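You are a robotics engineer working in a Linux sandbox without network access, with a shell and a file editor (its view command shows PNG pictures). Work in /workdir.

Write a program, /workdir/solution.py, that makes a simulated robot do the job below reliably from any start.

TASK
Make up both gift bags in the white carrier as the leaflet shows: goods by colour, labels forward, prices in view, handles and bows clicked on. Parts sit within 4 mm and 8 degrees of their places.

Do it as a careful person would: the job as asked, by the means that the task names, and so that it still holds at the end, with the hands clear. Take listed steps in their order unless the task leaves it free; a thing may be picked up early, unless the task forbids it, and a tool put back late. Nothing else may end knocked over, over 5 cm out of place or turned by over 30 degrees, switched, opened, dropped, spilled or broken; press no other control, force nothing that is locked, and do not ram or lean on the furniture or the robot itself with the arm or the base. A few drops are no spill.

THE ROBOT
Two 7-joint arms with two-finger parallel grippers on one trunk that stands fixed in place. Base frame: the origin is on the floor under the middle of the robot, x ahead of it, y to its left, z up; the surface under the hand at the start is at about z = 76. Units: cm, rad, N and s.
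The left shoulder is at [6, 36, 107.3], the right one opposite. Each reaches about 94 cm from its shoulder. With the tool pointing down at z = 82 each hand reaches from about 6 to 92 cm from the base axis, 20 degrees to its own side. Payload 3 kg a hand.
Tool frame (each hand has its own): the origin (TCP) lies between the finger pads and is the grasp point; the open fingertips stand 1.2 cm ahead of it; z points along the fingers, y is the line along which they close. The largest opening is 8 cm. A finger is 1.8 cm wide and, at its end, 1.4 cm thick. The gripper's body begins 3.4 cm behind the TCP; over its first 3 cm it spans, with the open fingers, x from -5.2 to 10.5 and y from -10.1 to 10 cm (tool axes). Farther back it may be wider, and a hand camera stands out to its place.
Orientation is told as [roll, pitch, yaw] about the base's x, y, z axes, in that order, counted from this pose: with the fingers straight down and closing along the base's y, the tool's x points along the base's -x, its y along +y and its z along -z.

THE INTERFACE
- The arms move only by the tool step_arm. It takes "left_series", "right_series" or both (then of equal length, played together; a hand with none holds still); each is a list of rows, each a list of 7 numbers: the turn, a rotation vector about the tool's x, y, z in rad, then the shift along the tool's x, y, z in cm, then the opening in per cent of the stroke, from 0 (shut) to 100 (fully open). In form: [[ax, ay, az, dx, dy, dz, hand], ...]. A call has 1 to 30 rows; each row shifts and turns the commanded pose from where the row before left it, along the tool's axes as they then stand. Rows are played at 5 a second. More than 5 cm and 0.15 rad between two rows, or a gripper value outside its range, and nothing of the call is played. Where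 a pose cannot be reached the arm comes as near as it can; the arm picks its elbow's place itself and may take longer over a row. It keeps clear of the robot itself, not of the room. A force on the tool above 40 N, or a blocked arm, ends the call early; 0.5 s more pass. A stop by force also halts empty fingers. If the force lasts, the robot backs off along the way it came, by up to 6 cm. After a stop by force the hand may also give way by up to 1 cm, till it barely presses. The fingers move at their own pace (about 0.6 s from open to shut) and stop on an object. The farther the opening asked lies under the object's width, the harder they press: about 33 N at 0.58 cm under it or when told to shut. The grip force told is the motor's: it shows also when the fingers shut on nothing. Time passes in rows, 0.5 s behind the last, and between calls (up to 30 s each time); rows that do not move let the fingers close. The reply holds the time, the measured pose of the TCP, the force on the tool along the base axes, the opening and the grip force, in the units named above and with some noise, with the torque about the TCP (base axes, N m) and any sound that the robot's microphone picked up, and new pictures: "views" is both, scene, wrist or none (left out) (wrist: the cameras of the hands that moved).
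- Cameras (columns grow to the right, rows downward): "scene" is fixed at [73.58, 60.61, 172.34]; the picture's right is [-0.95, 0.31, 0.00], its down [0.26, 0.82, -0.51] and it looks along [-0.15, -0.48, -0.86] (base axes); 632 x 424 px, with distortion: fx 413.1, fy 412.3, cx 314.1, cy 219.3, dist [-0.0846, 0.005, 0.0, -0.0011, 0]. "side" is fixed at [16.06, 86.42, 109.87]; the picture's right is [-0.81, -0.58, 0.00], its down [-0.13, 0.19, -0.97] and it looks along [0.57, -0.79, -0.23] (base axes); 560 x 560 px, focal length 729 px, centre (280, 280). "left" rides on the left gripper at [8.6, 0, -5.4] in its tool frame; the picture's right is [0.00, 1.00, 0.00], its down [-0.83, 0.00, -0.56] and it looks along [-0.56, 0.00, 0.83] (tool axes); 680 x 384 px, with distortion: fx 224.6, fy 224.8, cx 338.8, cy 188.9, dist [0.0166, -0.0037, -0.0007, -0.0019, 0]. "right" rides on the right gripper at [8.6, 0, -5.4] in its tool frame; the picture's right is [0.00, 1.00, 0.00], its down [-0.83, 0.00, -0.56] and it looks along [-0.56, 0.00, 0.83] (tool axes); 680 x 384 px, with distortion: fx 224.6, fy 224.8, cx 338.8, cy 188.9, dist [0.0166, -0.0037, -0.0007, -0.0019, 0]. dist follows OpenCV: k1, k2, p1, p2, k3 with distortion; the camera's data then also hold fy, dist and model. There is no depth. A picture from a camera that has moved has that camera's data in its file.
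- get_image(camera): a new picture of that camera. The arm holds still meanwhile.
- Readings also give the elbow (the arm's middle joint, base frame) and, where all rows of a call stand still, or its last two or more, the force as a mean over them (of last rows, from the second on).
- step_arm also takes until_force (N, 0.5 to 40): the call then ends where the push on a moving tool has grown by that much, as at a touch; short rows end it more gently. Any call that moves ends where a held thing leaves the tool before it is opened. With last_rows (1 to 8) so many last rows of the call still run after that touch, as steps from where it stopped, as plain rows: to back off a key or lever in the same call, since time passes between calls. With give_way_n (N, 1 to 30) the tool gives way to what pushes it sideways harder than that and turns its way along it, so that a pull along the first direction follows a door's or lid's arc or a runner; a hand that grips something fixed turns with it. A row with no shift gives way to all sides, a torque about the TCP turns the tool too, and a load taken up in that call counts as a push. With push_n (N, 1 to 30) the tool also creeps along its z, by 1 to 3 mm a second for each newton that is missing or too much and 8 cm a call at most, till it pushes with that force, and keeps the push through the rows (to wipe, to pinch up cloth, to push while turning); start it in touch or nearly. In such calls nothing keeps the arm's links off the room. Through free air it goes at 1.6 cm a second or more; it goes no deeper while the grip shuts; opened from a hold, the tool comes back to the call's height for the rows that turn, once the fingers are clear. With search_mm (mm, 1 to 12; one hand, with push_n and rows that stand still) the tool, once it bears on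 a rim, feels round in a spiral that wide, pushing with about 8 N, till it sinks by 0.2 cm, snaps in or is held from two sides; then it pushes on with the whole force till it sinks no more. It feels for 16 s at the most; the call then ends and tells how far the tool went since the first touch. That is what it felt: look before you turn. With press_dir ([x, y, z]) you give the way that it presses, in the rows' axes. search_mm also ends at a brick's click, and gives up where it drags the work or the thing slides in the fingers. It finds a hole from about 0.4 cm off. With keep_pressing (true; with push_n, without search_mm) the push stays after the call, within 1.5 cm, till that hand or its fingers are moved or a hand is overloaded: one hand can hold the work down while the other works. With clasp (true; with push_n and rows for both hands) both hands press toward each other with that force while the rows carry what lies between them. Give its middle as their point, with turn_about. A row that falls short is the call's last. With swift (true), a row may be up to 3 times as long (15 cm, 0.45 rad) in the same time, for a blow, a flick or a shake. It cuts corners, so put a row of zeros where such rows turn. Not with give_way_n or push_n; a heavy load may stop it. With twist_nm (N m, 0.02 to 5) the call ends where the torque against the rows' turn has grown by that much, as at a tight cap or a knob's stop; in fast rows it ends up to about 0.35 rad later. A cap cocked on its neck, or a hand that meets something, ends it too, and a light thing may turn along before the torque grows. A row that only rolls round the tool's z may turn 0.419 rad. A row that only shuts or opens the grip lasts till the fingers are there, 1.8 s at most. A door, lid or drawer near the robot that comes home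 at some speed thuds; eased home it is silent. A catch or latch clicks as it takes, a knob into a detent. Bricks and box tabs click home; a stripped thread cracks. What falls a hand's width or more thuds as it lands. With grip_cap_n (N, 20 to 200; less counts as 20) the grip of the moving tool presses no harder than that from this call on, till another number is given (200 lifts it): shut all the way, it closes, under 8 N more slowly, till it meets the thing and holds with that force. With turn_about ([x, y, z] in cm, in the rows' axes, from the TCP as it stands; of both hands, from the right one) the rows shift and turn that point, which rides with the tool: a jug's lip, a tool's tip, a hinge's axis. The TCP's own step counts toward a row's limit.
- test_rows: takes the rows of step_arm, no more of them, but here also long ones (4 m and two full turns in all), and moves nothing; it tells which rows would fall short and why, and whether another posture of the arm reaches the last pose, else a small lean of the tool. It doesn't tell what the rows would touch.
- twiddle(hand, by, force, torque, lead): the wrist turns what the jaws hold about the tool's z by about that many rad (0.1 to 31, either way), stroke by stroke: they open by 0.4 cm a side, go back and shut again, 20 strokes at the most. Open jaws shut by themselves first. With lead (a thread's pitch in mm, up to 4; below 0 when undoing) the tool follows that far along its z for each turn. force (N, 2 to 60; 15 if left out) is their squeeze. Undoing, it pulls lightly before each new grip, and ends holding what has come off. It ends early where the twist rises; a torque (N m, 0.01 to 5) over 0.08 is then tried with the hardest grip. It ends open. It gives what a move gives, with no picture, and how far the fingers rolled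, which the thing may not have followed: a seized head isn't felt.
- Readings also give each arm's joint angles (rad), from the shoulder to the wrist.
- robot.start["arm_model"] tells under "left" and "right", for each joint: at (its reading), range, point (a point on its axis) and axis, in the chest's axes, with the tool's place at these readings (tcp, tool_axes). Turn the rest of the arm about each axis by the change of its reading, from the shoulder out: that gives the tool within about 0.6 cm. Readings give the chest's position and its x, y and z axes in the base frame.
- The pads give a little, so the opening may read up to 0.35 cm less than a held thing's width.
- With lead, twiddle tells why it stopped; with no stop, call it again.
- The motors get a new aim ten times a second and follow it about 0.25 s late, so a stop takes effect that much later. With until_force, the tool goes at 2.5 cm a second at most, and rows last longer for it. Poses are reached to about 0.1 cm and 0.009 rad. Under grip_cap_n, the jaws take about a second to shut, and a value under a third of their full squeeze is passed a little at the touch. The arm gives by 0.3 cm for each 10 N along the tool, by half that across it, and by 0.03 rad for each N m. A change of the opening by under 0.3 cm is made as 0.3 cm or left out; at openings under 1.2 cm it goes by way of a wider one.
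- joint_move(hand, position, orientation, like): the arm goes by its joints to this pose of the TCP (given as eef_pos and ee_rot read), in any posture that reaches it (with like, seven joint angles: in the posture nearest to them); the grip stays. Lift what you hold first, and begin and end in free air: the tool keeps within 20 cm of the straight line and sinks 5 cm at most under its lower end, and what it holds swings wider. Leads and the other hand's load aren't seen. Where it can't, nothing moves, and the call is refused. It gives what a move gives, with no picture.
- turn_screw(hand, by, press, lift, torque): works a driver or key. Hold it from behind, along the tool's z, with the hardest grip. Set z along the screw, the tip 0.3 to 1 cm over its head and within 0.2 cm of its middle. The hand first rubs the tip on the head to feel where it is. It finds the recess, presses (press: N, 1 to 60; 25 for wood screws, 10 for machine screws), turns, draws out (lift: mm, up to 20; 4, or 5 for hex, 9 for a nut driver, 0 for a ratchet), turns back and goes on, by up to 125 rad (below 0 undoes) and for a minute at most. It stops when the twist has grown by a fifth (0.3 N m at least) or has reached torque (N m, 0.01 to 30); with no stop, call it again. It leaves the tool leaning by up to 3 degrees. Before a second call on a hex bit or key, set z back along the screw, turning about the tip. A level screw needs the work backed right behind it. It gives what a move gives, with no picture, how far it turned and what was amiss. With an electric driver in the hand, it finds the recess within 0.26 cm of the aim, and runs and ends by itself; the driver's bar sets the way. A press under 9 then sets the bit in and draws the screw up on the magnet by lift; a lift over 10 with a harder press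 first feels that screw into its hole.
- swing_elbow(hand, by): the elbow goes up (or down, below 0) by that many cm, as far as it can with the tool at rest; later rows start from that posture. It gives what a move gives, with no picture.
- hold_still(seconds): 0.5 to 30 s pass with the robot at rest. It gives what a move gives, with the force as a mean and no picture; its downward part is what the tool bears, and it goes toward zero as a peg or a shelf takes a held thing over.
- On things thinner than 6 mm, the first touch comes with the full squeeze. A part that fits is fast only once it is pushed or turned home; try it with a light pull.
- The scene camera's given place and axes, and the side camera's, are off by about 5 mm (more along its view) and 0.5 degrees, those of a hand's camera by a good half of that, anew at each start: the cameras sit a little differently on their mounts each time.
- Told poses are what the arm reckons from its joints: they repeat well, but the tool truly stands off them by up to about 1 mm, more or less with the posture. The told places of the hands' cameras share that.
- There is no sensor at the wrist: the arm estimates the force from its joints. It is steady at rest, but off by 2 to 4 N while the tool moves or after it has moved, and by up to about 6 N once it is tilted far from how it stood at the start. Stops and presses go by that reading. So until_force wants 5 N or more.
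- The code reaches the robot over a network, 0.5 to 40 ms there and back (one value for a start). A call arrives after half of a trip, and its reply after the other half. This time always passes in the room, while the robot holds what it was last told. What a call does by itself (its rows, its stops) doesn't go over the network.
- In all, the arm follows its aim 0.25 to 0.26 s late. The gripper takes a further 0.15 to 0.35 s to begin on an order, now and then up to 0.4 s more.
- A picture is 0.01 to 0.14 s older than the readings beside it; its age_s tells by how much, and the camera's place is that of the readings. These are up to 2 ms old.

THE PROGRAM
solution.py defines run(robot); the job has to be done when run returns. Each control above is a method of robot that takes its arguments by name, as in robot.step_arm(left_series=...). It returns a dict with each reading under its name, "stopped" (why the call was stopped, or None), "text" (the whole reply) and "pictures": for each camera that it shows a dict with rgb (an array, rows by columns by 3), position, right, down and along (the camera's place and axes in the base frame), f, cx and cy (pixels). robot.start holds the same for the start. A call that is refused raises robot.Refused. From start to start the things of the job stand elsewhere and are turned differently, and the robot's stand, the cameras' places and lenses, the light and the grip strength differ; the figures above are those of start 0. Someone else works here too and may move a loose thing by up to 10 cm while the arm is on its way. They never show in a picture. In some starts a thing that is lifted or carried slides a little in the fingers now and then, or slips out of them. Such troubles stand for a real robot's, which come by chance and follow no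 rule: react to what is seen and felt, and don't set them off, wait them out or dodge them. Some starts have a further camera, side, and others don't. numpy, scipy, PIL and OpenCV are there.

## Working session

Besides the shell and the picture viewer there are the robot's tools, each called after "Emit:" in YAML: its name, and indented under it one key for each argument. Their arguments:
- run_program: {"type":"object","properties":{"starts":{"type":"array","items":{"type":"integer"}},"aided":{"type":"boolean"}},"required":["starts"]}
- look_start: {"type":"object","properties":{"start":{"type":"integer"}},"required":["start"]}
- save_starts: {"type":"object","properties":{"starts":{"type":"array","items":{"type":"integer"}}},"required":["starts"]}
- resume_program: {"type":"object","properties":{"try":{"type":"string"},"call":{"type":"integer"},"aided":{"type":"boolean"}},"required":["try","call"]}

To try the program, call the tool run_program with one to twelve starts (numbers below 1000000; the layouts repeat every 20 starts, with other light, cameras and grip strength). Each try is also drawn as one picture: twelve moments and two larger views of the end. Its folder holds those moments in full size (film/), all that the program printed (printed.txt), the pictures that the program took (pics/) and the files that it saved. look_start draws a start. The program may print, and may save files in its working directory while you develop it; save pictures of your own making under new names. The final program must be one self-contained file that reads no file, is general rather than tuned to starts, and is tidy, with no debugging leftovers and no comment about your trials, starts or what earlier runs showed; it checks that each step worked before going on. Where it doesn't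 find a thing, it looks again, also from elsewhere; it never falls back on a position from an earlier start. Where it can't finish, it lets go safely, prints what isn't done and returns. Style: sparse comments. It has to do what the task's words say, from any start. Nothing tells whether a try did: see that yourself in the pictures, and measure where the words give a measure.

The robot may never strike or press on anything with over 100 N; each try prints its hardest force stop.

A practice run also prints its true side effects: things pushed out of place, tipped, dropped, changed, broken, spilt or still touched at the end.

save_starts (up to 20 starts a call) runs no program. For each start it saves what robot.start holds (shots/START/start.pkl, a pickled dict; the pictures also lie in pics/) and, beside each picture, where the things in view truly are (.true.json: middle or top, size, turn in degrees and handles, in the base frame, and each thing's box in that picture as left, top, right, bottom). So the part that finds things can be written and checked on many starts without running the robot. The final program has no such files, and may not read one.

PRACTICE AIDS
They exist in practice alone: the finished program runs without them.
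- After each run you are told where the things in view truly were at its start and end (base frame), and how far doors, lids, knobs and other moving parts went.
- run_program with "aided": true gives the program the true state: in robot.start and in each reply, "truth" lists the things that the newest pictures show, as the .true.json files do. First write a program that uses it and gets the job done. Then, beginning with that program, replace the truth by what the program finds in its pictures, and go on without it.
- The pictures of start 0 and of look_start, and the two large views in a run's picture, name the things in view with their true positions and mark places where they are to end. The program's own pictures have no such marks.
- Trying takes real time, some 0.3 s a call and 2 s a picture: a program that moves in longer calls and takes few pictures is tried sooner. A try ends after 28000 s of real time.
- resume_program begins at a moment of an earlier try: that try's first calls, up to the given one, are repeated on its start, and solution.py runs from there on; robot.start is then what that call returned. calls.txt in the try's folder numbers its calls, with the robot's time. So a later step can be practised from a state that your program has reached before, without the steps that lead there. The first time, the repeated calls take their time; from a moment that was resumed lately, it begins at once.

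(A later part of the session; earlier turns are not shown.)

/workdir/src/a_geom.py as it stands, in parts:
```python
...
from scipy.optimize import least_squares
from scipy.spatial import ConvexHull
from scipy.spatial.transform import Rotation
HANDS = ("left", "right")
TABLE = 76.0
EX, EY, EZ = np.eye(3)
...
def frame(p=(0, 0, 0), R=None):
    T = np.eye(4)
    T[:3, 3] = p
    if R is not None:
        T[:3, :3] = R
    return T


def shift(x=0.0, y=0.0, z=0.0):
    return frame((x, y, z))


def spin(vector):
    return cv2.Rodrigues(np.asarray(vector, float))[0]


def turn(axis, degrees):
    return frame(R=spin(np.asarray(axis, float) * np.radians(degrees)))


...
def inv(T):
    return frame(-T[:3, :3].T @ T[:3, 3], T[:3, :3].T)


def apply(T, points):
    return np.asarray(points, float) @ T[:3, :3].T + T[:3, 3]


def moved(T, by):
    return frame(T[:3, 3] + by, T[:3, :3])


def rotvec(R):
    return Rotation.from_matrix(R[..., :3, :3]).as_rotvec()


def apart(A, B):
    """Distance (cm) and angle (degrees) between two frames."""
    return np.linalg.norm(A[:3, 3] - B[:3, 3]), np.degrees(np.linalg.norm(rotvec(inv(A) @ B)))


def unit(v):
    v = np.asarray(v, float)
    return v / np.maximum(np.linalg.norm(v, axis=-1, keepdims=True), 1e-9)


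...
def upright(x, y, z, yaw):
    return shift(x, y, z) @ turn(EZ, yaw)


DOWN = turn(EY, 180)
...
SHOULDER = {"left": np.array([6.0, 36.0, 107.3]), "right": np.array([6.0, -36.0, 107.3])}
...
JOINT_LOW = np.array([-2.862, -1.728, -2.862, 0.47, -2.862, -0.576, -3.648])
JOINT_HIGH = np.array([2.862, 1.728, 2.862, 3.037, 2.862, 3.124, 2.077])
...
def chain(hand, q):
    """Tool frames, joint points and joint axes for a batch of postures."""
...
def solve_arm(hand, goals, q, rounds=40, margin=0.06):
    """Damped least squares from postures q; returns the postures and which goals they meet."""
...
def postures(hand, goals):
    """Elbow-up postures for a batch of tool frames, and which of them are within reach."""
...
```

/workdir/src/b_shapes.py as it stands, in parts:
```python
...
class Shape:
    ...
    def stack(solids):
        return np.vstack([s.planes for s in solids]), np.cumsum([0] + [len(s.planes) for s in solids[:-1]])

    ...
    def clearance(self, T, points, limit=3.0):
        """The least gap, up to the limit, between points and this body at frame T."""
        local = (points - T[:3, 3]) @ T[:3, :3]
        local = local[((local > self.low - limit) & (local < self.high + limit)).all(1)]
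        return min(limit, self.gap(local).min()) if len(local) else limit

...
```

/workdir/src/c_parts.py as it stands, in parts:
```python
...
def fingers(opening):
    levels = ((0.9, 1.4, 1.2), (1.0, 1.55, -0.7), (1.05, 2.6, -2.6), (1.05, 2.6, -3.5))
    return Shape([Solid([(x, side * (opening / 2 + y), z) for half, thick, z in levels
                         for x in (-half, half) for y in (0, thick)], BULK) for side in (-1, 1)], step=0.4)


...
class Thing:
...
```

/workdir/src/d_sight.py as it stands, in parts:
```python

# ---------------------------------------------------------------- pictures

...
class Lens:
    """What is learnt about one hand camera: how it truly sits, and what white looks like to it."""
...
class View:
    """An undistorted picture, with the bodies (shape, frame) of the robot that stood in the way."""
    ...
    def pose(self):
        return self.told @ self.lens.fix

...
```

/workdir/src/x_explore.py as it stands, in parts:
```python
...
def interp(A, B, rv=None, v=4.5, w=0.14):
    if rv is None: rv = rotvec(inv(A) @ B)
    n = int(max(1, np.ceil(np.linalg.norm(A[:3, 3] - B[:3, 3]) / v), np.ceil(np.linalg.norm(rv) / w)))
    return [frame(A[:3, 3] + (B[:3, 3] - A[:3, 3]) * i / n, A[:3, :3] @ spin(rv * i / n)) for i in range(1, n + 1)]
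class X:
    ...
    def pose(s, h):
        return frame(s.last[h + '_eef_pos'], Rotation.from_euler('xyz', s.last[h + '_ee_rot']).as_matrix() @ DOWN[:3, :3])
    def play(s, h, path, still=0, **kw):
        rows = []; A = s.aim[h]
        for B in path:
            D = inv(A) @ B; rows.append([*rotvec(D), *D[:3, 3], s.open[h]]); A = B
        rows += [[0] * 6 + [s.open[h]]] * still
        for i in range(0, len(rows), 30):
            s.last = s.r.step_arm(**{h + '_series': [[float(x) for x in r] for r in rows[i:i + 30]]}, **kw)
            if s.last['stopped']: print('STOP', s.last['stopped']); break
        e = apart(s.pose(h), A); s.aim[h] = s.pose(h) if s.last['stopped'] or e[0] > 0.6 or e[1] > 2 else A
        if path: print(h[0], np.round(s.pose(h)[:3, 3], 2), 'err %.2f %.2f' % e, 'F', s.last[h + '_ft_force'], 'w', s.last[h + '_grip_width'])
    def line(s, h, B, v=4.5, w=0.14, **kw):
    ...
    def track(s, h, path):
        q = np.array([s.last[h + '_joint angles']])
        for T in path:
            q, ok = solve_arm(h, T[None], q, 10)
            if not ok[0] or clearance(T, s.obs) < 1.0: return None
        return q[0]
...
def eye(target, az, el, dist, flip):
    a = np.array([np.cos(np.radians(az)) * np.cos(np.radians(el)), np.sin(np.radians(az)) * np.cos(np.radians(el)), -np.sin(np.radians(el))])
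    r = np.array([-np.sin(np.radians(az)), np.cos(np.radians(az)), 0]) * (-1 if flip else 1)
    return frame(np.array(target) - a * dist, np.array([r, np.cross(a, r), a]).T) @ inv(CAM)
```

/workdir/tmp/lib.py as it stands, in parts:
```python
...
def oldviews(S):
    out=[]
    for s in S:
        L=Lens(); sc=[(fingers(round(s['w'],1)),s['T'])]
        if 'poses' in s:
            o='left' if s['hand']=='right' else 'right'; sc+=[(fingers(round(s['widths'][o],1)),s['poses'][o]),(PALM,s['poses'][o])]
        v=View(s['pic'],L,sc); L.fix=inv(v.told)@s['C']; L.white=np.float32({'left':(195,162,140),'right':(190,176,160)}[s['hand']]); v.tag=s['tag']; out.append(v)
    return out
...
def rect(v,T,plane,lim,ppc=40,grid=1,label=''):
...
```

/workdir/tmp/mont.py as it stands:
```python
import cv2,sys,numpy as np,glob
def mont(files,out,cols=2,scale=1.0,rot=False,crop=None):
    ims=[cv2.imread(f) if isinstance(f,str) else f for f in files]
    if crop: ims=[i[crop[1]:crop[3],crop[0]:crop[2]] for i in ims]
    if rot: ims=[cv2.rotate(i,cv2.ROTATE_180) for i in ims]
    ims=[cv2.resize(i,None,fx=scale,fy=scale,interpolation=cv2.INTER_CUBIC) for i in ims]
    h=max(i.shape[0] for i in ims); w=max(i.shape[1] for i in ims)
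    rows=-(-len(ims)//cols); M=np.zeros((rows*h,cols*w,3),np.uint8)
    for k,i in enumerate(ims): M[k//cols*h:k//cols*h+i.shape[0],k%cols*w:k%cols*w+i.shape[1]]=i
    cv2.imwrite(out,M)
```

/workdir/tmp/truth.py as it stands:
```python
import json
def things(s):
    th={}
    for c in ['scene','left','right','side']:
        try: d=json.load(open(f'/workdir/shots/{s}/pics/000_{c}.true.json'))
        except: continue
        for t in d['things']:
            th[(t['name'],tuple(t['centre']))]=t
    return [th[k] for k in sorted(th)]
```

View /workdir/tmp/a.png

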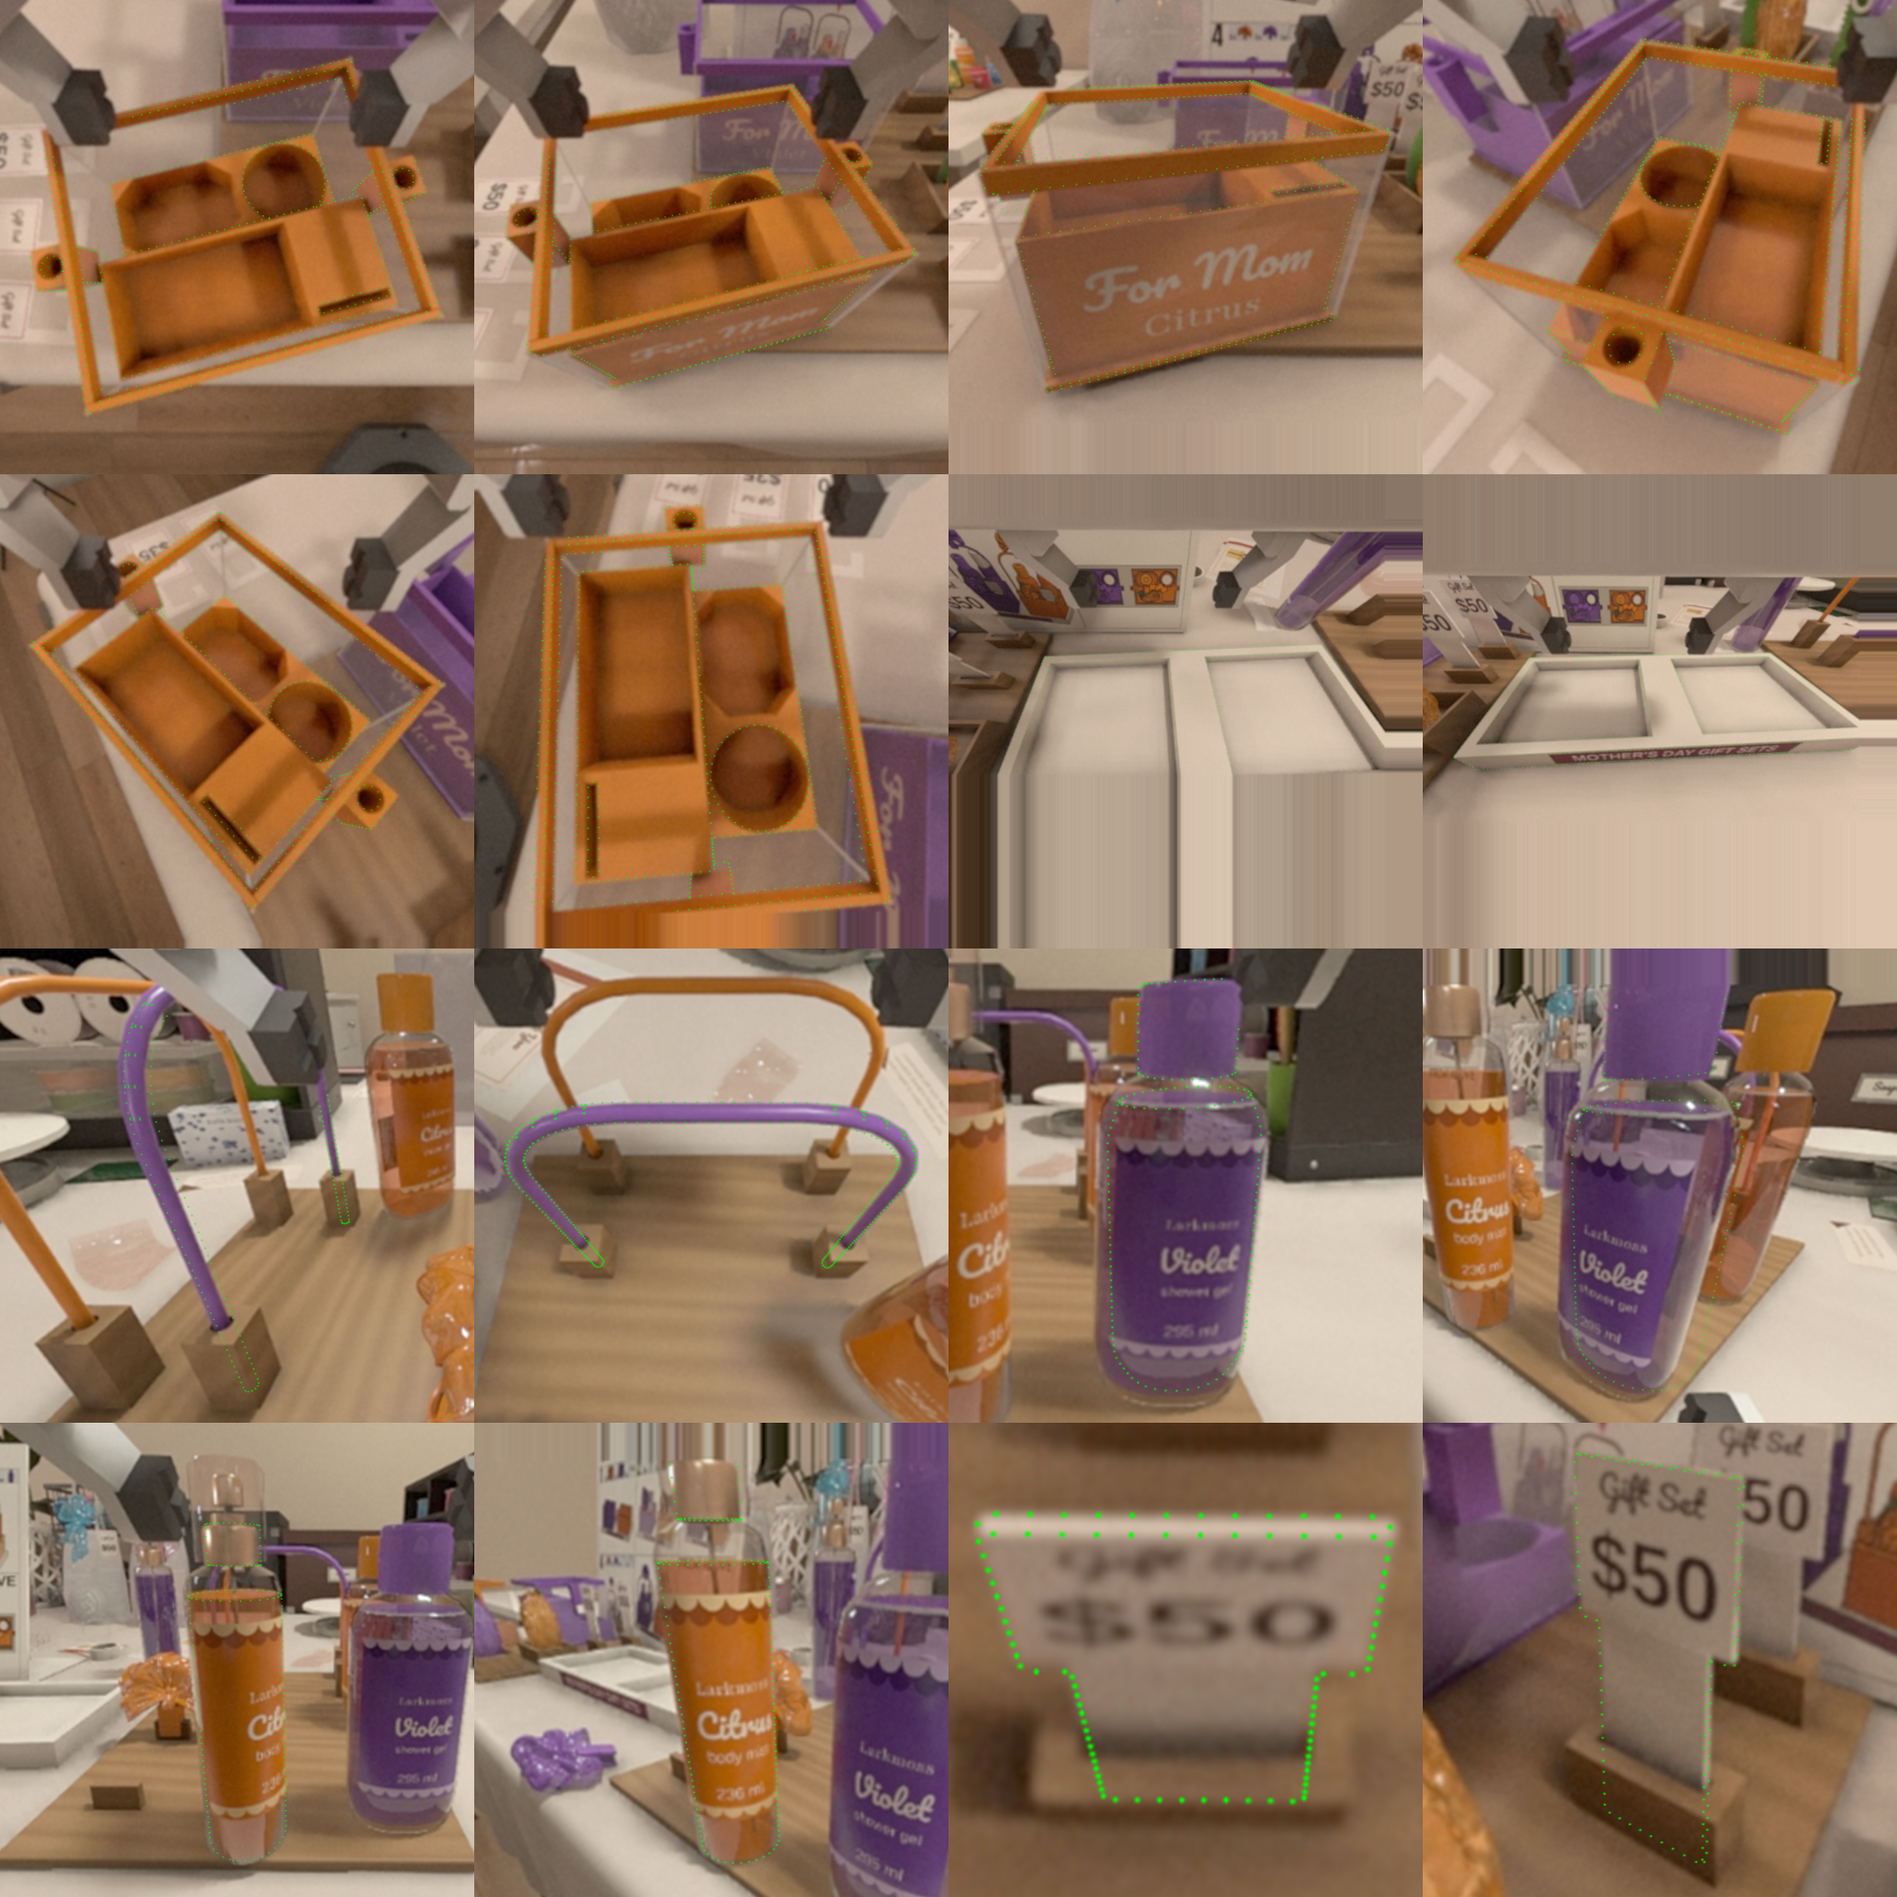

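```bash
cd /workdir && cat > tmp/t1.py <<'E'
exec(open('tmp/lib.py').read())
V=oldviews(pickle.load(open('tmp/S0.pkl','rb')))
ims=[rect(V[i],np.eye(4),('z',76),(50,125,-95,-15),10,5,str(i)) for i in (35,36,30)]
ims+=[rect(V[i],upright(0,0,0,0),('y',-68),(55,115,70,115),12,5,str(i)) for i in (27,33,35)]
mont(ims,'tmp/a.png',3,0.85)
E
python tmp/t1.py
```

```text
(no output)
```

View /workdir/tmp/a.png

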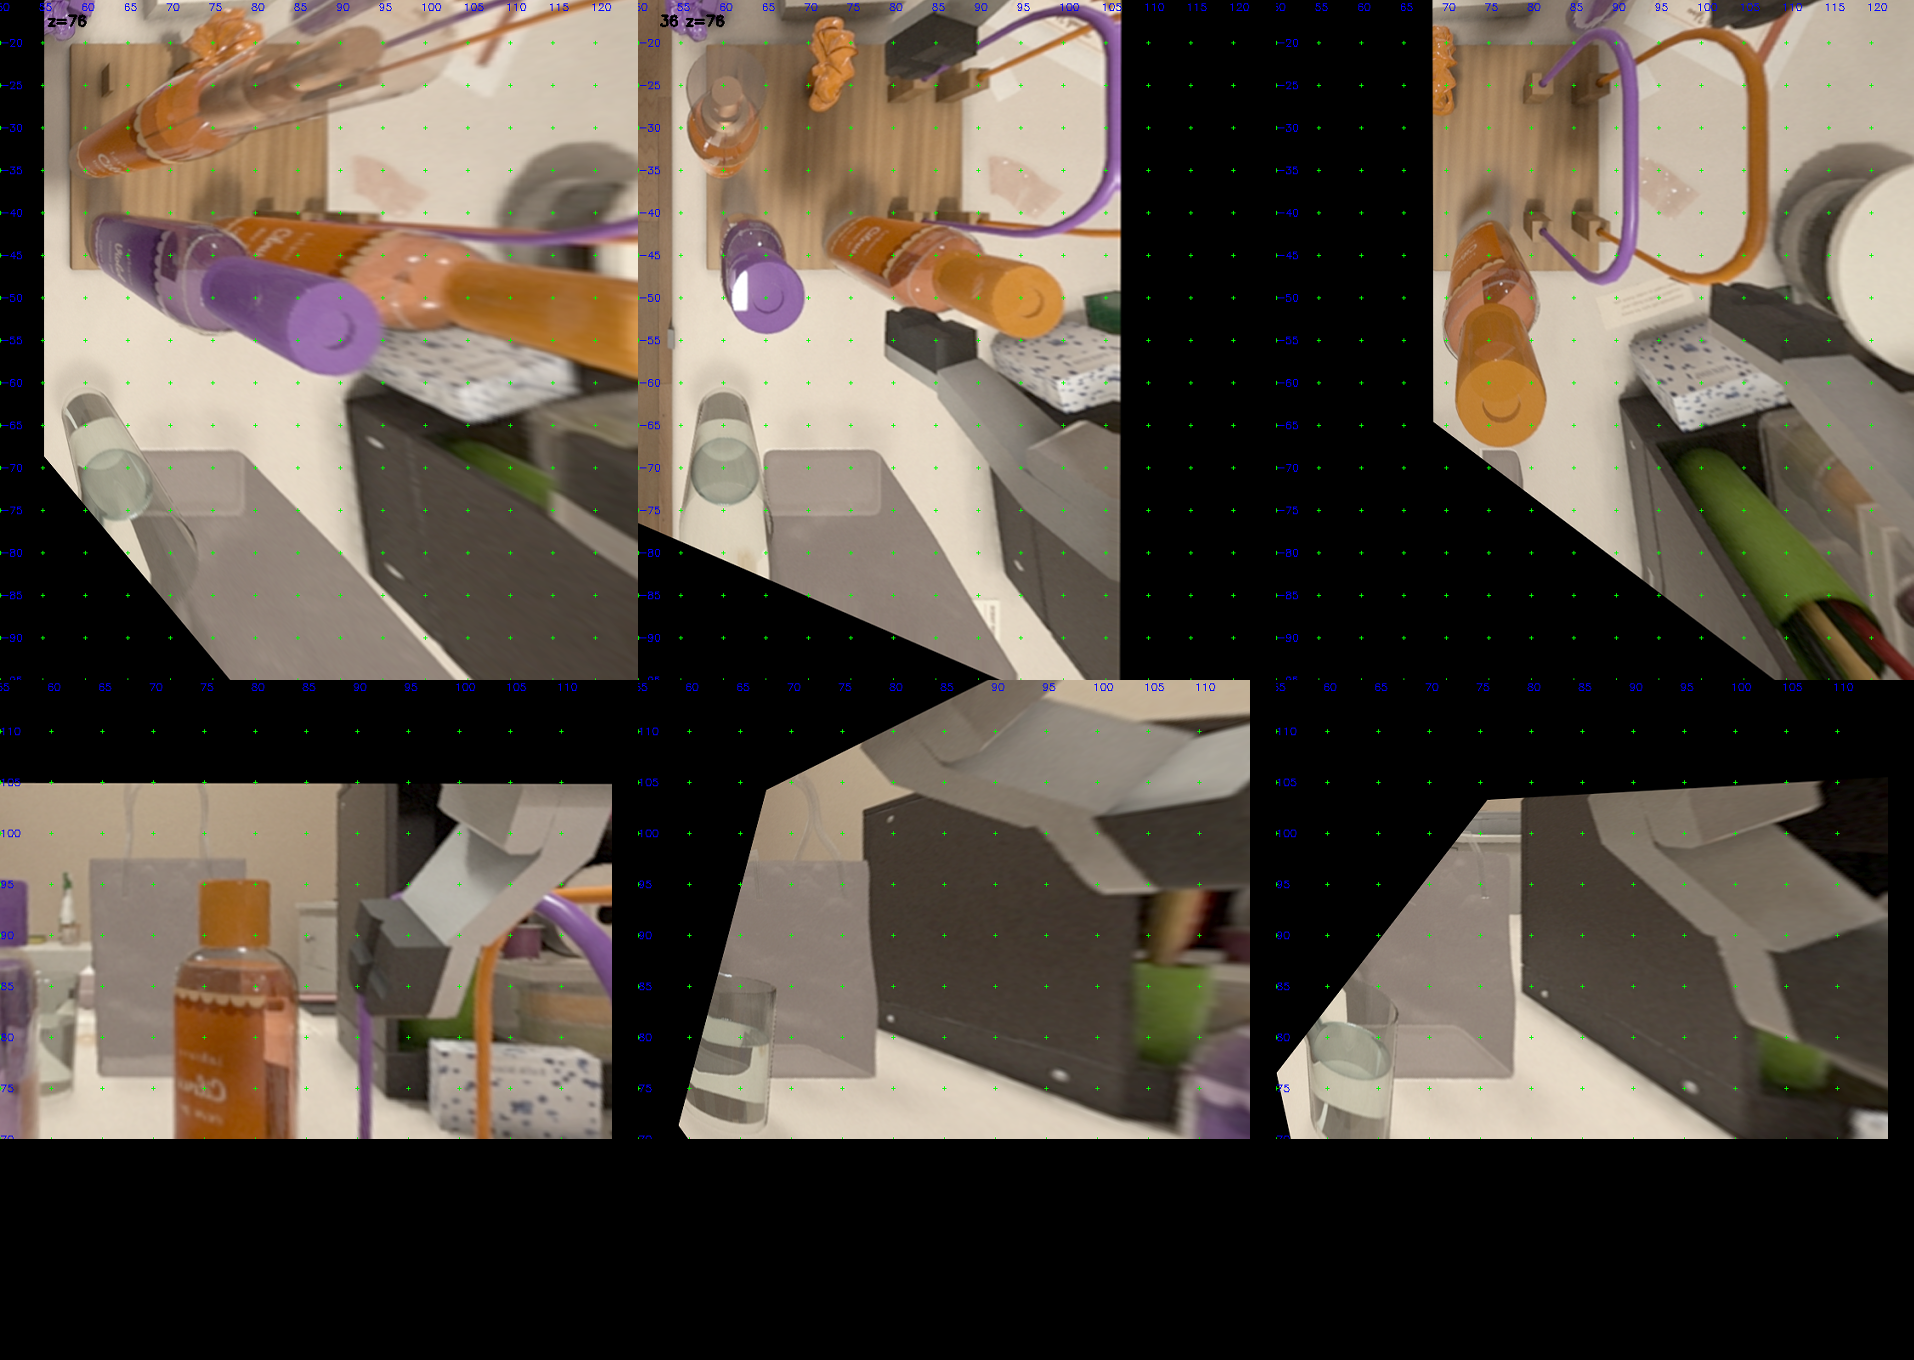

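```bash
cd /workdir && cat > src/g_motion.py <<'E'


# ---------------------------------------------------------------- moving the arms

class Trouble(Exception):
    """A step did not go as meant."""


class Arm:
    def __init__(self, name):
        self.name, self.side, self.lens = name, 1 if name == "left" else -1, Lens()
        self.home = upright(40, 44 * self.side, 112, 0) @ DOWN
        self.opening = 8.0
        self.aim = self.pose = self.joints = self.width = self.force = self.other = None
        self.load = self.grip = None

    def bodies(self):
        return [(fingers(round(self.width, 1)), self.pose), (PALM, self.pose)]


def links(hand, q):
    """Tool frames, and the centres of balls that fill the arm behind the hand."""
    T, points, axes = chain(hand, q)
    elbow, wrist, across = points[:, 3], points[:, 5], axes[:, 5]
    balls = [wrist + t * (elbow - wrist) + s * 6 * (1 - t) * across for t in (0, 0.2, 0.4) for s in (-1, 0, 1)]
    balls += [wrist + t * (elbow - wrist) for t in (0.6, 0.8, 1)] + [(wrist + T[:, :3, 3] - 20.7 * T[:, :3, 2]) / 2]
    return T, np.stack(balls, 1)


def strain(q):
    """How awkward postures are: near a joint's end, or with the forearm rolled far."""
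    near = np.clip(0.5 - np.minimum(q - JOINT_LOW, JOINT_HIGH - q), 0, None)
    return 10 * (near ** 2).sum(-1) + 0.25 * q[..., 4] ** 2 + 0.3 * q[..., 2] ** 2


class Space:
    """All that one arm has to keep clear of, as points."""
    BALL = 6.5

    def __init__(self, things, arm, other=None):
        """The other arm is given as its tool frame, posture and opening."""
        self.arm, clouds = arm, [apply(t.pose, t.shape.skin) for t in things]
        self.balls = None
        if other:
            clouds += [apply(other[0], shape.skin) for shape in (PALM, fingers(round(other[2], 1)))]
            self.balls = links(arm.other.name, other[1][None])[1][0]
        self.points = np.vstack(clouds)
        self.tree = cKDTree(self.points)

    def near(self, T, shape):
        return self.points[self.tree.query_ball_point(apply(T, shape.middle), shape.radius + 2, return_sorted=False)]

    def room(self, T, shape):
        """The clearance of a body, up to 3 cm."""
        room = min(shape.clearance(T, self.near(T, shape)), apply(T, shape.corners)[:, 2].min() - TABLE)
        if self.balls is not None:
            room = min(room, shape.clearance(T, self.balls, self.BALL + 4) - self.BALL - 1)
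        return room

    def arm_room(self, q):
        balls = links(self.arm.name, q)[1]
        room = np.minimum(self.tree.query(balls, distance_upper_bound=self.BALL + 5)[0], balls[..., 2] - TABLE)
        if self.balls is not None:
            room = np.minimum(room, np.linalg.norm(balls[:, :, None] - self.balls, axis=3).min(2) - self.BALL - 3)
        return room.min(1) - self.BALL

    def hand_room(self, T, opening, load=None):
        room = min(self.room(T, PALM), self.room(T, fingers(round(opening, 1))))
        return min(room, self.room(T @ load[1], load[0])) if load else room


def pace(frames):
    """The running count of rows that a chain of frames needs."""
    far = np.linalg.norm(np.diff(frames[:, :3, 3], axis=0), axis=1) / 4.0
    wide = np.linalg.norm(rotvec(frames[:-1, :3, :3].transpose(0, 2, 1) @ frames[1:, :3, :3]), axis=1) / 0.125
    return np.r_[0, np.cumsum(np.maximum(far, wide) + 1e-6)]


def eased(rows):
    """Fractions of the way for a move of so many rows, with a gentle start and end."""
    steps = np.ones(int(rows) + 2)
    steps[[0, -1]] = 0.5
    return np.cumsum(steps) / steps.sum()


def between(A, B, fractions):
    turning = rotvec(inv(A) @ B)
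    return [frame(A[:3, 3] + f * (B[:3, 3] - A[:3, 3]), A[:3, :3] @ spin(f * turning)) for f in fractions]


def route(arm, goal, posture, space):
    """Tool frames to the goal along straight legs in joint space that touch nothing, or None."""
    lifts = np.array([(0, 0, 0), (0, 0, 6), (0, 0, 14), (-10, 0, 5), (-12, 0, 14), (-22, 8 * arm.side, 22), (0, 0, 24)])
    outs, ins = (solve_arm(arm.name, np.array([moved(T, by) for by in (*lifts, -9 * T[:3, 2])]), np.tile(q, (8, 1)), 15)[0]
                 for T, q in ((arm.aim, arm.joints), (goal, posture)))
    outs[0], ins[0] = arm.joints, posture
    home = postures(arm.name, [arm.home])[0][0]
    ways = [(arm.joints, a, *via, b, posture) for a in outs for b in ins for via in ((), (home,))]
    load = arm.load and (arm.load.shape, arm.grip)
    opening = max(arm.opening, arm.width)
    ends = [(T[:3, 3], min(space.hand_room(T, opening, load), space.arm_room(q[None])[0]))
            for T, q in ((arm.aim, arm.joints), (goal, posture))]
    legs = {}

    def leg(a, b):
        key = a.tobytes() + b.tobytes()
        if key not in legs:
            fine = np.linspace(0, 1, 40)
            rows = pace(chain(arm.name, a + fine[:, None] * (b - a))[0])
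            q = a + np.interp(np.linspace(0, rows[-1], int(2 * rows[-1]) + 2), rows, fine)[:, None] * (b - a)
            frames = chain(arm.name, q)[0]
            need = np.min([np.full(len(q), 2.0)] + [room - 0.15 + 0.2 * np.linalg.norm(frames[:, :3, 3] - p, axis=1)
                                                    for p, room in ends], 0)
            free = (space.arm_room(q) >= need).all() and all(
                space.hand_room(frames[i], opening, load) >= need[i] for i in np.argsort(np.arange(len(q)) % 4))
            at = np.interp(eased(rows[-1]) * rows[-1], rows, fine)
            legs[key] = list(chain(arm.name, a + at[:, None] * (b - a))[0]) if free else None
        return legs[key]

    weight = np.array([2.5, 2.5, 1, 2, 0.7, 1, 0.7])
    for way in sorted(ways, key=lambda w: np.linalg.norm(np.diff(w, axis=0) * weight, axis=1).sum()):
        pairs = [(a, b) for a, b in zip(way, way[1:]) if np.abs(a - b).max() > 1e-6]
        if all(leg(a, b) for a, b in pairs):
            return [T for a, b in pairs for T in leg(a, b)][:-1] + [goal]
    return None


class Rig:
    """The two arms, their cameras, and the things known to be about them."""

    def __init__(self, robot):
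        self.robot, self.things, self.fences, self.views = robot, [], [], []
        self.left, self.right = self.arms = [Arm(h) for h in HANDS]
        self.left.other, self.right.other = self.right, self.left
        self.read(robot.start)
        for arm in self.arms:
            arm.aim = arm.pose

    def read(self, reply):
        self.reply = reply
        for arm in self.arms:
            R = Rotation.from_euler("xyz", reply[arm.name + "_ee_rot"]).as_matrix() @ DOWN[:3, :3]
            arm.pose, arm.joints = frame(reply[arm.name + "_eef_pos"], R), np.array(reply[arm.name + "_joint angles"])
            arm.width, arm.force = reply[arm.name + "_grip_width"], np.array(reply[arm.name + "_ft_force"])
            if arm.load:
                arm.load.pose = arm.pose @ arm.grip

    def known(self, *but):
        return [t for t in self.things if t.pose is not None and t not in but]

    def space(self, arm, *but, alone=False):
        other = None if alone else (arm.other.pose, arm.other.joints, arm.other.width)
        return Space(self.known(arm.load, *but) + self.fences, arm, other)

    def play(self, arm, path, still=0, **options):
        """Leads the tool through these frames; returns why it stopped early, or None."""
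        frames = [arm.aim, *path] + [path[-1] if path else arm.aim] * still
        rows = [[*rotvec(D), *D[:3, 3], arm.opening / 0.08] for D in (inv(A) @ B for A, B in zip(frames, frames[1:]))]
        for i in range(0, len(rows), 30):
            self.read(self.robot.step_arm(**{arm.name + "_series": np.array(rows[i:i + 30]).tolist()}, **options))
            arm.aim = frames[min(i + 30, len(rows))]
            far, wide = apart(arm.pose, arm.aim)
            if self.reply["stopped"] or far > 1.5 or wide > 5:
                arm.aim = arm.pose
                return self.reply["stopped"] or "the pose was not reached"
        return None

    def slide(self, arm, goal, speed=10.0, **options):
        """A straight move at so many cm a second."""
        far, wide = apart(arm.aim, goal)
        return self.play(arm, between(arm.aim, goal, eased(max(5 * far / speed, wide / 6))), **options)

    def must(self, stop):
        if stop:
            raise Trouble(stop)

    def travel(self, arm, goal, posture=None, still=2):
        """Moves round all that is known; sends the other hand home if that opens the way."""
        if apart(arm.aim, goal) < (0.01, 0.1):
            return
        if posture is None:
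            posture = postures(arm.name, [goal])[0][0]
        path = route(arm, goal, posture, self.space(arm))
        if path is None and apart(arm.other.aim, arm.other.home)[0] > 1 and goal is not arm.home:
            self.park(arm.other)
            path = route(arm, goal, posture, self.space(arm))
        if path is None:
            raise Trouble(f"no free way for the {arm.name} hand")
        self.must(self.play(arm, path, still))

    def park(self, arm):
        self.travel(arm, arm.home, still=0)
        easy = postures(arm.name, [arm.home])[0][0]
        if np.abs(arm.joints - easy).max() > 0.7 and not arm.load:
            self.read(self.robot.joint_move(hand=arm.name, position=arm.home[:3, 3].tolist(),
                                            orientation=[0, 0, 0], like=easy.tolist()))
            arm.aim = arm.pose

    def set_jaws(self, arm, opening, **options):
        arm.opening = float(np.clip(opening, 0, 8))
        return self.play(arm, [], 2, **options)

    def shoot(self, arm):
        picture = self.robot.get_image(camera=arm.name)["pictures"][arm.name]
        self.views.append(View(picture, arm.lens, arm.bodies()[:1] + arm.other.bodies()))
        return self.views[-1]


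def facing(eye, target, roll=0.0, raised=0.0):
    """The tool frame whose camera looks from the eye to the target, seen so many degrees clear of the fingers."""
    along = unit(np.subtract(target, eye))
    right = unit(np.cross(EZ, along))
    return frame(eye, np.array([right, np.cross(along, right), along]).T) @ turn(EZ, roll) @ turn(EX, -raised) @ inv(CAMERA)
E
sed -i 's/from scipy.spatial import ConvexHull/from scipy.spatial import ConvexHull, cKDTree/' src/a_geom.py
cat > src/h_plan.py <<'E'


# ---------------------------------------------------------------- ways to hold each part

class Grasps:
    """Tool frames in a part's frame, with the width held, the opening to come with, and which serve to seat it."""

    def __init__(self, kind, rows):
        shape = SHAPES[kind]
        rows = [row for row in rows if fingers(row[2]).clearance(row[0], shape.skin) > 0.1
                and PALM.clearance(row[0], shape.skin) > 0.15]
        self.frames, self.width, self.opening, self.cost, self.seats = (np.array(column) for column in zip(*rows))


def pinches(centre, closing, approach, tilts, width, opening, cost=0.0, seats=True, back=0.0):
    """Both ways round, and tilted about the line along which the fingers close."""
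    rows = []
    for tilt, side in itertools.product(tilts, (1, -1)):
        y, z = side * unit(closing), spin(unit(closing) * np.radians(tilt)) @ unit(approach)
        T = frame(np.array(centre) - back * z, np.array([np.cross(y, z), y, z]).T)
        rows.append((T, width, opening, cost + (tilt / 50) ** 2, seats))
    return rows


def fan(limit, step=15):
    return np.arange(-limit, limit + 1, step)


def bottle_pinches(height, width):
    return [row for a in range(0, 180, 15) for row in
            pinches((0, 0, height), turn(EZ, a)[:3, 0], -EZ, fan(60), width, width + 2.2)]


@lru_cache(None)
def grasps(kind):
    rows = []
    if kind == "tote":
        for s in (-1, 1):
            for y in (-2.2, 2.2):
                rows += pinches((s * 6.3, y, 8.6), EX, -EZ, fan(45), 0.3, 2.2, 0.2)
            rows += pinches((0, s * 5.2, 8.6), EY, -EZ, fan(45), 0.3, 2.2)
    elif kind == "flag":
        rows += pinches((0, 0, 8), EX, -EZ, fan(60), 4.2, 6.0, back=0.2)
        rows += pinches((0, 0, 8), EY, -EZ, fan(90), 0.2, 2.0, back=0.5)
        rows += pinches((0, 0, 3.8), EY, EZ, fan(90, 30)[[0, 1, 5, 6]], 0.2, 2.0, seats=False)
    elif kind == "pouf":
        rows += pinches((0, 0, 6.9), EY, -EZ, fan(45), 3.4, 5.2, back=0.9)
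    elif kind == "gel":
        rows += bottle_pinches(15.4, 3.64)
    elif kind == "mist":
        rows += bottle_pinches(17.5, 3.1)
    elif kind == "handle":
        for a in fan(45):
            R = turn(EX, a)[:3, :3]
            rows += pinches((0, 0, 16.1), R @ EY, R @ -EZ, fan(45), 0.6, 2.4, (a / 50) ** 2)
        for s in (-1, 1):
            for a in fan(45):
                R = turn(EZ, a)[:3, :3]
                rows += pinches((s * 7.1, 0, 9), R @ EY, R @ (-s * EX), fan(30), 0.6, 2.4, 0.5 + (a / 50) ** 2, False)
            rows += pinches((s * 5.78, 0, 14.78), EY, (-s, 0, -1), fan(45), 0.6, 2.4, 0.2, False)
    elif kind == "bow":
        rows += pinches((0, 0, 4.6), EY, -EZ, fan(75), 3.3, 5.4, back=0.9)
        for back in (0, 0.5, 1.0):
            for s in (-1, 1):
                rows += pinches((0, 0, 0.15), EX, (0, s, 0.58), fan(30), 1.8, 3.2, 0.3 + back, False, back)
    return Grasps(kind, rows)


def holds(part, pose, chosen, space_of, rise):
    """For each arm and grasp, the cost of holding the part at this pose and lifting it; infinite if it can't be."""
    table = grasps(part.kind)
    cost = np.full((2, len(table.cost)), np.inf)
    for k, hand in enumerate(HANDS):
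        index = np.nonzero(chosen[k])[0]
        tools = pose @ table.frames[index]
        near = (np.linalg.norm(tools[:, :3, 3] - 20.7 * tools[:, :3, 2] - SHOULDER[hand], axis=1) < 81) & (tools[:, 2, 2] < 0.3)
        if not near.any():
            continue
        index, tools, space = index[near], tools[near], space_of[k]
        q, ok = postures(hand, tools)
        worst, room = strain(q), space.arm_room(q)
        for others in (shift(0, 0, rise) @ tools, tools @ shift(0, 0, -STANDOFF)):
            p, also = solve_arm(hand, others, q, 12)
            ok, worst, room = ok & also, np.maximum(worst, strain(p)), np.minimum(room, space.arm_room(p))
        for i, T, awkward in zip(*(column[ok & (room > 0.5)] for column in (index, tools, worst))):
            tips = min(space.room(T @ shift(0, 0, -d), fingers(table.opening[i])) for d in (0, 2, 4))
            palm = tips > 0.12 and min(space.room(U, PALM) for U in (T, T @ shift(0, 0, -3), T @ shift(0, 0, -STANDOFF),
                                                                     moved(T, (0, 0, rise / 2)), moved(T, (0, 0, rise))))
            if palm > 0.5:
                cost[k, i] = table.cost[i] + awkward + 0.15 / tips + 0.8 / palm
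    return cost


STANDOFF = 6.0
E
cat >> tmp/lib.py <<'E'
from truth import things as _things
NAMES={'gift tote':'tote','rose pouf':'pouf','shower gel':'gel','body mist':'mist','tote handle':'handle','clip bow':'bow','price flag':'flag','bag carrier':'carrier','bag leaflet':'leaflet'}
def from_truth(ts):
    out=[]
    for t in ts:
        k=[v for n,v in NAMES.items() if n in t['name']]
        if not k: continue
        k=k[0]; c={'purple':'purple','violet':'purple','orange':'orange','citrus':'orange'}.get(t['name'].split()[0])
        if k=='leaflet': continue
        T=upright(*t['centre'],t['yaw'])@turn(EX,t['tilt'] if k!='flag' else -t['tilt'])@shift(0,0,-t['size'][2]/2)
        out.append(Thing(k,c,T))
    return out
OFFS={0:(0,0),1:(0,0),2:(5,5),3:(5,5),4:(0,0),5:(-5,-5),6:(0,10),7:(5,0),8:(5,5),9:(0,0),10:(5,0),11:(0,5),12:(5,5),13:(0,5),14:(5,-10),15:(-5,5),16:(5,-10),17:(0,-5),18:(0,-10),19:(-5,10)}
E
cat > tmp/t1.py <<'E'
exec(open('tmp/lib.py').read())
t0=time.time()
for k in SHAPES:
    if k not in('carrier','leaflet'): print(k,len(grasps(k).cost),grasps(k).seats.sum(),end='; ')
print(time.time()-t0)
SEAT={'flag':shift(4.375,-4.3,4),'pouf':shift(-1.9,-2.5,3),'gel':shift(-2.7,2.7,.3),'mist':shift(3.65,2.7,.3),'handle':shift(0,0,5.5),'bow':shift(0,0,20.8)}
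RISE={'tote':3,'flag':4,'pouf':7,'gel':10,'mist':10,'handle':4.5,'bow':2}
arms=[Arm(h) for h in HANDS]
for s in range(20):
    th=from_truth(_things(s)); dx,dy=OFFS[s]; th.append(Thing('leaflet',None,upright(83.4+dx,20+dy,76,-90)))
    car=[t for t in th if t.kind=='carrier'][0]; flags=sorted([t for t in th if t.kind=='flag'],key=lambda t:t.pose[0,3])
    for f,c in zip(flags,('orange','purple')): f.colour=c
    line='%2d '%s; t0=time.time()
    for k in ('tote','flag','pouf','gel','mist','handle','bow'):
        for c in (('orange','purple') if k in('tote','flag') else ('purple','orange')):
            p=[t for t in th if t.kind==k and t.colour==c]
            if not p: line+='   ?    '; continue
            p=p[0]; tote=car.pose@shift(-8.8 if c=='purple' else 8.8,0,.4); goal=tote if k=='tote' else tote@SEAT[k]
            sp=[Space([t for t in th if t is not p],a) for a in arms]; g=grasps(k)
            A=holds(p,p.pose,np.ones((2,len(g.cost)),bool),sp,3); B=holds(p,goal,[g.seats]*2,sp,RISE[k])
            if k=='handle': B=np.minimum(B,np.inf)
            tot=A+B; f=lambda X:''.join(h for h,x in zip('LR',X) if np.isfinite(x).any()) or '-'
            line+='%s%s:%-7s'%(c[0],k[0],('%s%.1f'%('LR'[tot.min(1).argmin()],tot.min()) if np.isfinite(tot).any() else f(A)+'>'+f(B)))
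            p.pose=goal
    print(line,'%.1f'%(time.time()-t0))
E
python tmp/t1.py
```

```text
tote 56 56; handle 266 98; gel 216 216; mist 216 216; pouf 14 14; bow 70 22; flag 52 44; 0.2712526321411133
 0 ot:L0.6   pt:L0.6   of:L1.1   pf:L1.4   pp:L1.7   op:L1.6   pg:R1.1   og:R0.6   pm:R>LR   om:R0.6   ph:R0.9   oh:R0.9   pb:->LR   ob:R0.9    3.5
 1 ot:L0.6   pt:L0.6   of:L1.2   pf:L1.4   pp:L1.7   op:L1.6   pg:R1.9   og:R0.6   pm:R0.9   om:R0.6   ph:R0.9   oh:R0.9   pb:->LR   ob:->LR    3.4
 2 ot:L0.7   pt:L0.6   of:L1.1   pf:L1.3   pp:L1.6   op:L2.7   pg:R>LR   og:R1.0   pm:R2.1   om:R1.2   ph:R1.6   oh:R1.3   pb:LR>LR  ob:->LR    3.0
 3 ot:L0.6   pt:L0.6   of:L1.2   pf:L1.4   pp:L1.8   op:L1.8   pg:R>LR   og:R1.0   pm:R3.0   om:R0.9   ph:R1.7   oh:R1.4   pb:LR>LR  ob:R>LR    2.8
 4 ot:L0.6   pt:L0.6   of:L1.1   pf:L1.4   pp:L1.7   op:L1.6   pg:R1.0   og:R0.7   pm:R1.1   om:R0.6   ph:R0.9   oh:R0.9   pb:R>LR   ob:->LR    3.6
 5 ot:L0.6   pt:L0.6   of:L1.1   pf:L1.3   pp:R1.6   op:L1.6   pg:R0.8   og:R0.6   pm:R0.7   om:R0.6   ph:R0.7   oh:R0.7   pb:->LR   ob:R>LR    4.0
 6 ot:L0.6   pt:L0.6   of:L0.8   pf:L1.4   pp:L1.7   op:L1.6   pg:R2.6   og:R1.0   pm:L1.8   om:R0.9   ph:R1.7   oh:R0.9   pb:->LR   ob:R0.9    3.5
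 7 ot:L1.2   pt:L0.6   of:L2.1   pf:L1.4   pp:L1.6   op:R1.8   pg:R5.0   og:R0.8   pm:R2.2   om:R0.9   ph:R1.1   oh:R1.1   pb:->LR   ob:R>LR    2.7
 8 ot:L0.7   pt:L0.6   of:L1.2   pf:L1.4   pp:L1.7   op:L2.7   pg:R3.5   og:R1.5   pm:R2.7   om:R0.9   ph:R1.6   oh:R1.3   pb:LR>LR  ob:R>LR    2.8
 9 ot:L0.9   pt:L0.6   of:L>LR   pf:L1.3   pp:L1.7   op:L1.6   pg:R1.6   og:R0.7   pm:R0.9   om:R0.6   ph:R0.9   oh:R0.9   pb:LR>LR  ob:R0.9    3.5
10 ot:L0.9   pt:L0.6   of:L2.1   pf:L1.3   pp:L1.7   op:L4.1   pg:R2.0   og:R0.9   pm:R1.8   om:R0.9   ph:R1.1   oh:R1.4   pb:R2.9   ob:->LR    2.9
11 ot:L0.6   pt:L0.6   of:L0.8   pf:L1.4   pp:L1.7   op:L1.6   pg:R1.7   og:R0.6   pm:->LR   om:R0.6   ph:R1.0   oh:R0.9   pb:LR>LR  ob:LR>LR   3.3
12 ot:L0.6   pt:L0.6   of:L1.1   pf:L1.4   pp:L1.7   op:L1.7   pg:R3.0   og:R1.2   pm:R1.8   om:R0.8   ph:R1.6   oh:R1.4   pb:L2.2   ob:R>LR    2.8
13 ot:L1.0   pt:L1.2   of:L>LR   pf:L1.4   pp:L1.7   op:L1.6   pg:R1.7   og:R0.9   pm:R1.1   om:R0.6   ph:R1.1   oh:R0.9   pb:LR>LR  ob:R0.6    3.4
14 ot:R1.5   pt:L0.6   of:L>LR   pf:L1.9   pp:L2.1   op:LR>R   pg:R1.7   og:R1.0   pm:R1.1   om:R0.7   ph:R0.9   oh:R1.3   pb:R>LR   ob:R0.9    2.6
15 ot:L0.6   pt:L0.6   of:L0.8   pf:L1.2   pp:L1.7   op:L1.6   pg:R1.0   og:R0.7   pm:R1.1   om:R0.6   ph:R0.9   oh:R0.7   pb:LR>LR  ob:R>LR    4.0
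16 ot:R1.5   pt:L0.6   of:L>R    pf:L1.9   pp:R1.6   op:LR>R   pg:R1.6   og:R0.9   pm:R1.3   om:R0.7   ph:R0.9   oh:R1.3   pb:R>LR   ob:R>R     2.7
17 ot:L0.9   pt:L0.6   of:L2.1   pf:L1.4   pp:R1.6   op:L4.0   pg:R0.9   og:R0.8   pm:R1.1   om:R0.6   ph:R0.9   oh:R0.9   pb:->LR   ob:R0.9    3.6
18 ot:L1.2   pt:L0.6   of:R2.1   pf:L1.4   pp:L1.6   op:L>R    pg:R0.9   og:R0.7   pm:R0.8   om:R0.6   ph:R0.7   oh:R0.9   pb:LR>LR  ob:R0.8    3.3
19 ot:L0.6   pt:L0.6   of:L0.8   pf:L1.4   pp:L1.7   op:L1.6   pg:L1.4   og:R0.8   pm:->LR   om:R0.6   ph:R1.1   oh:R0.7   pb:->LR   ob:R0.9    4.0
```

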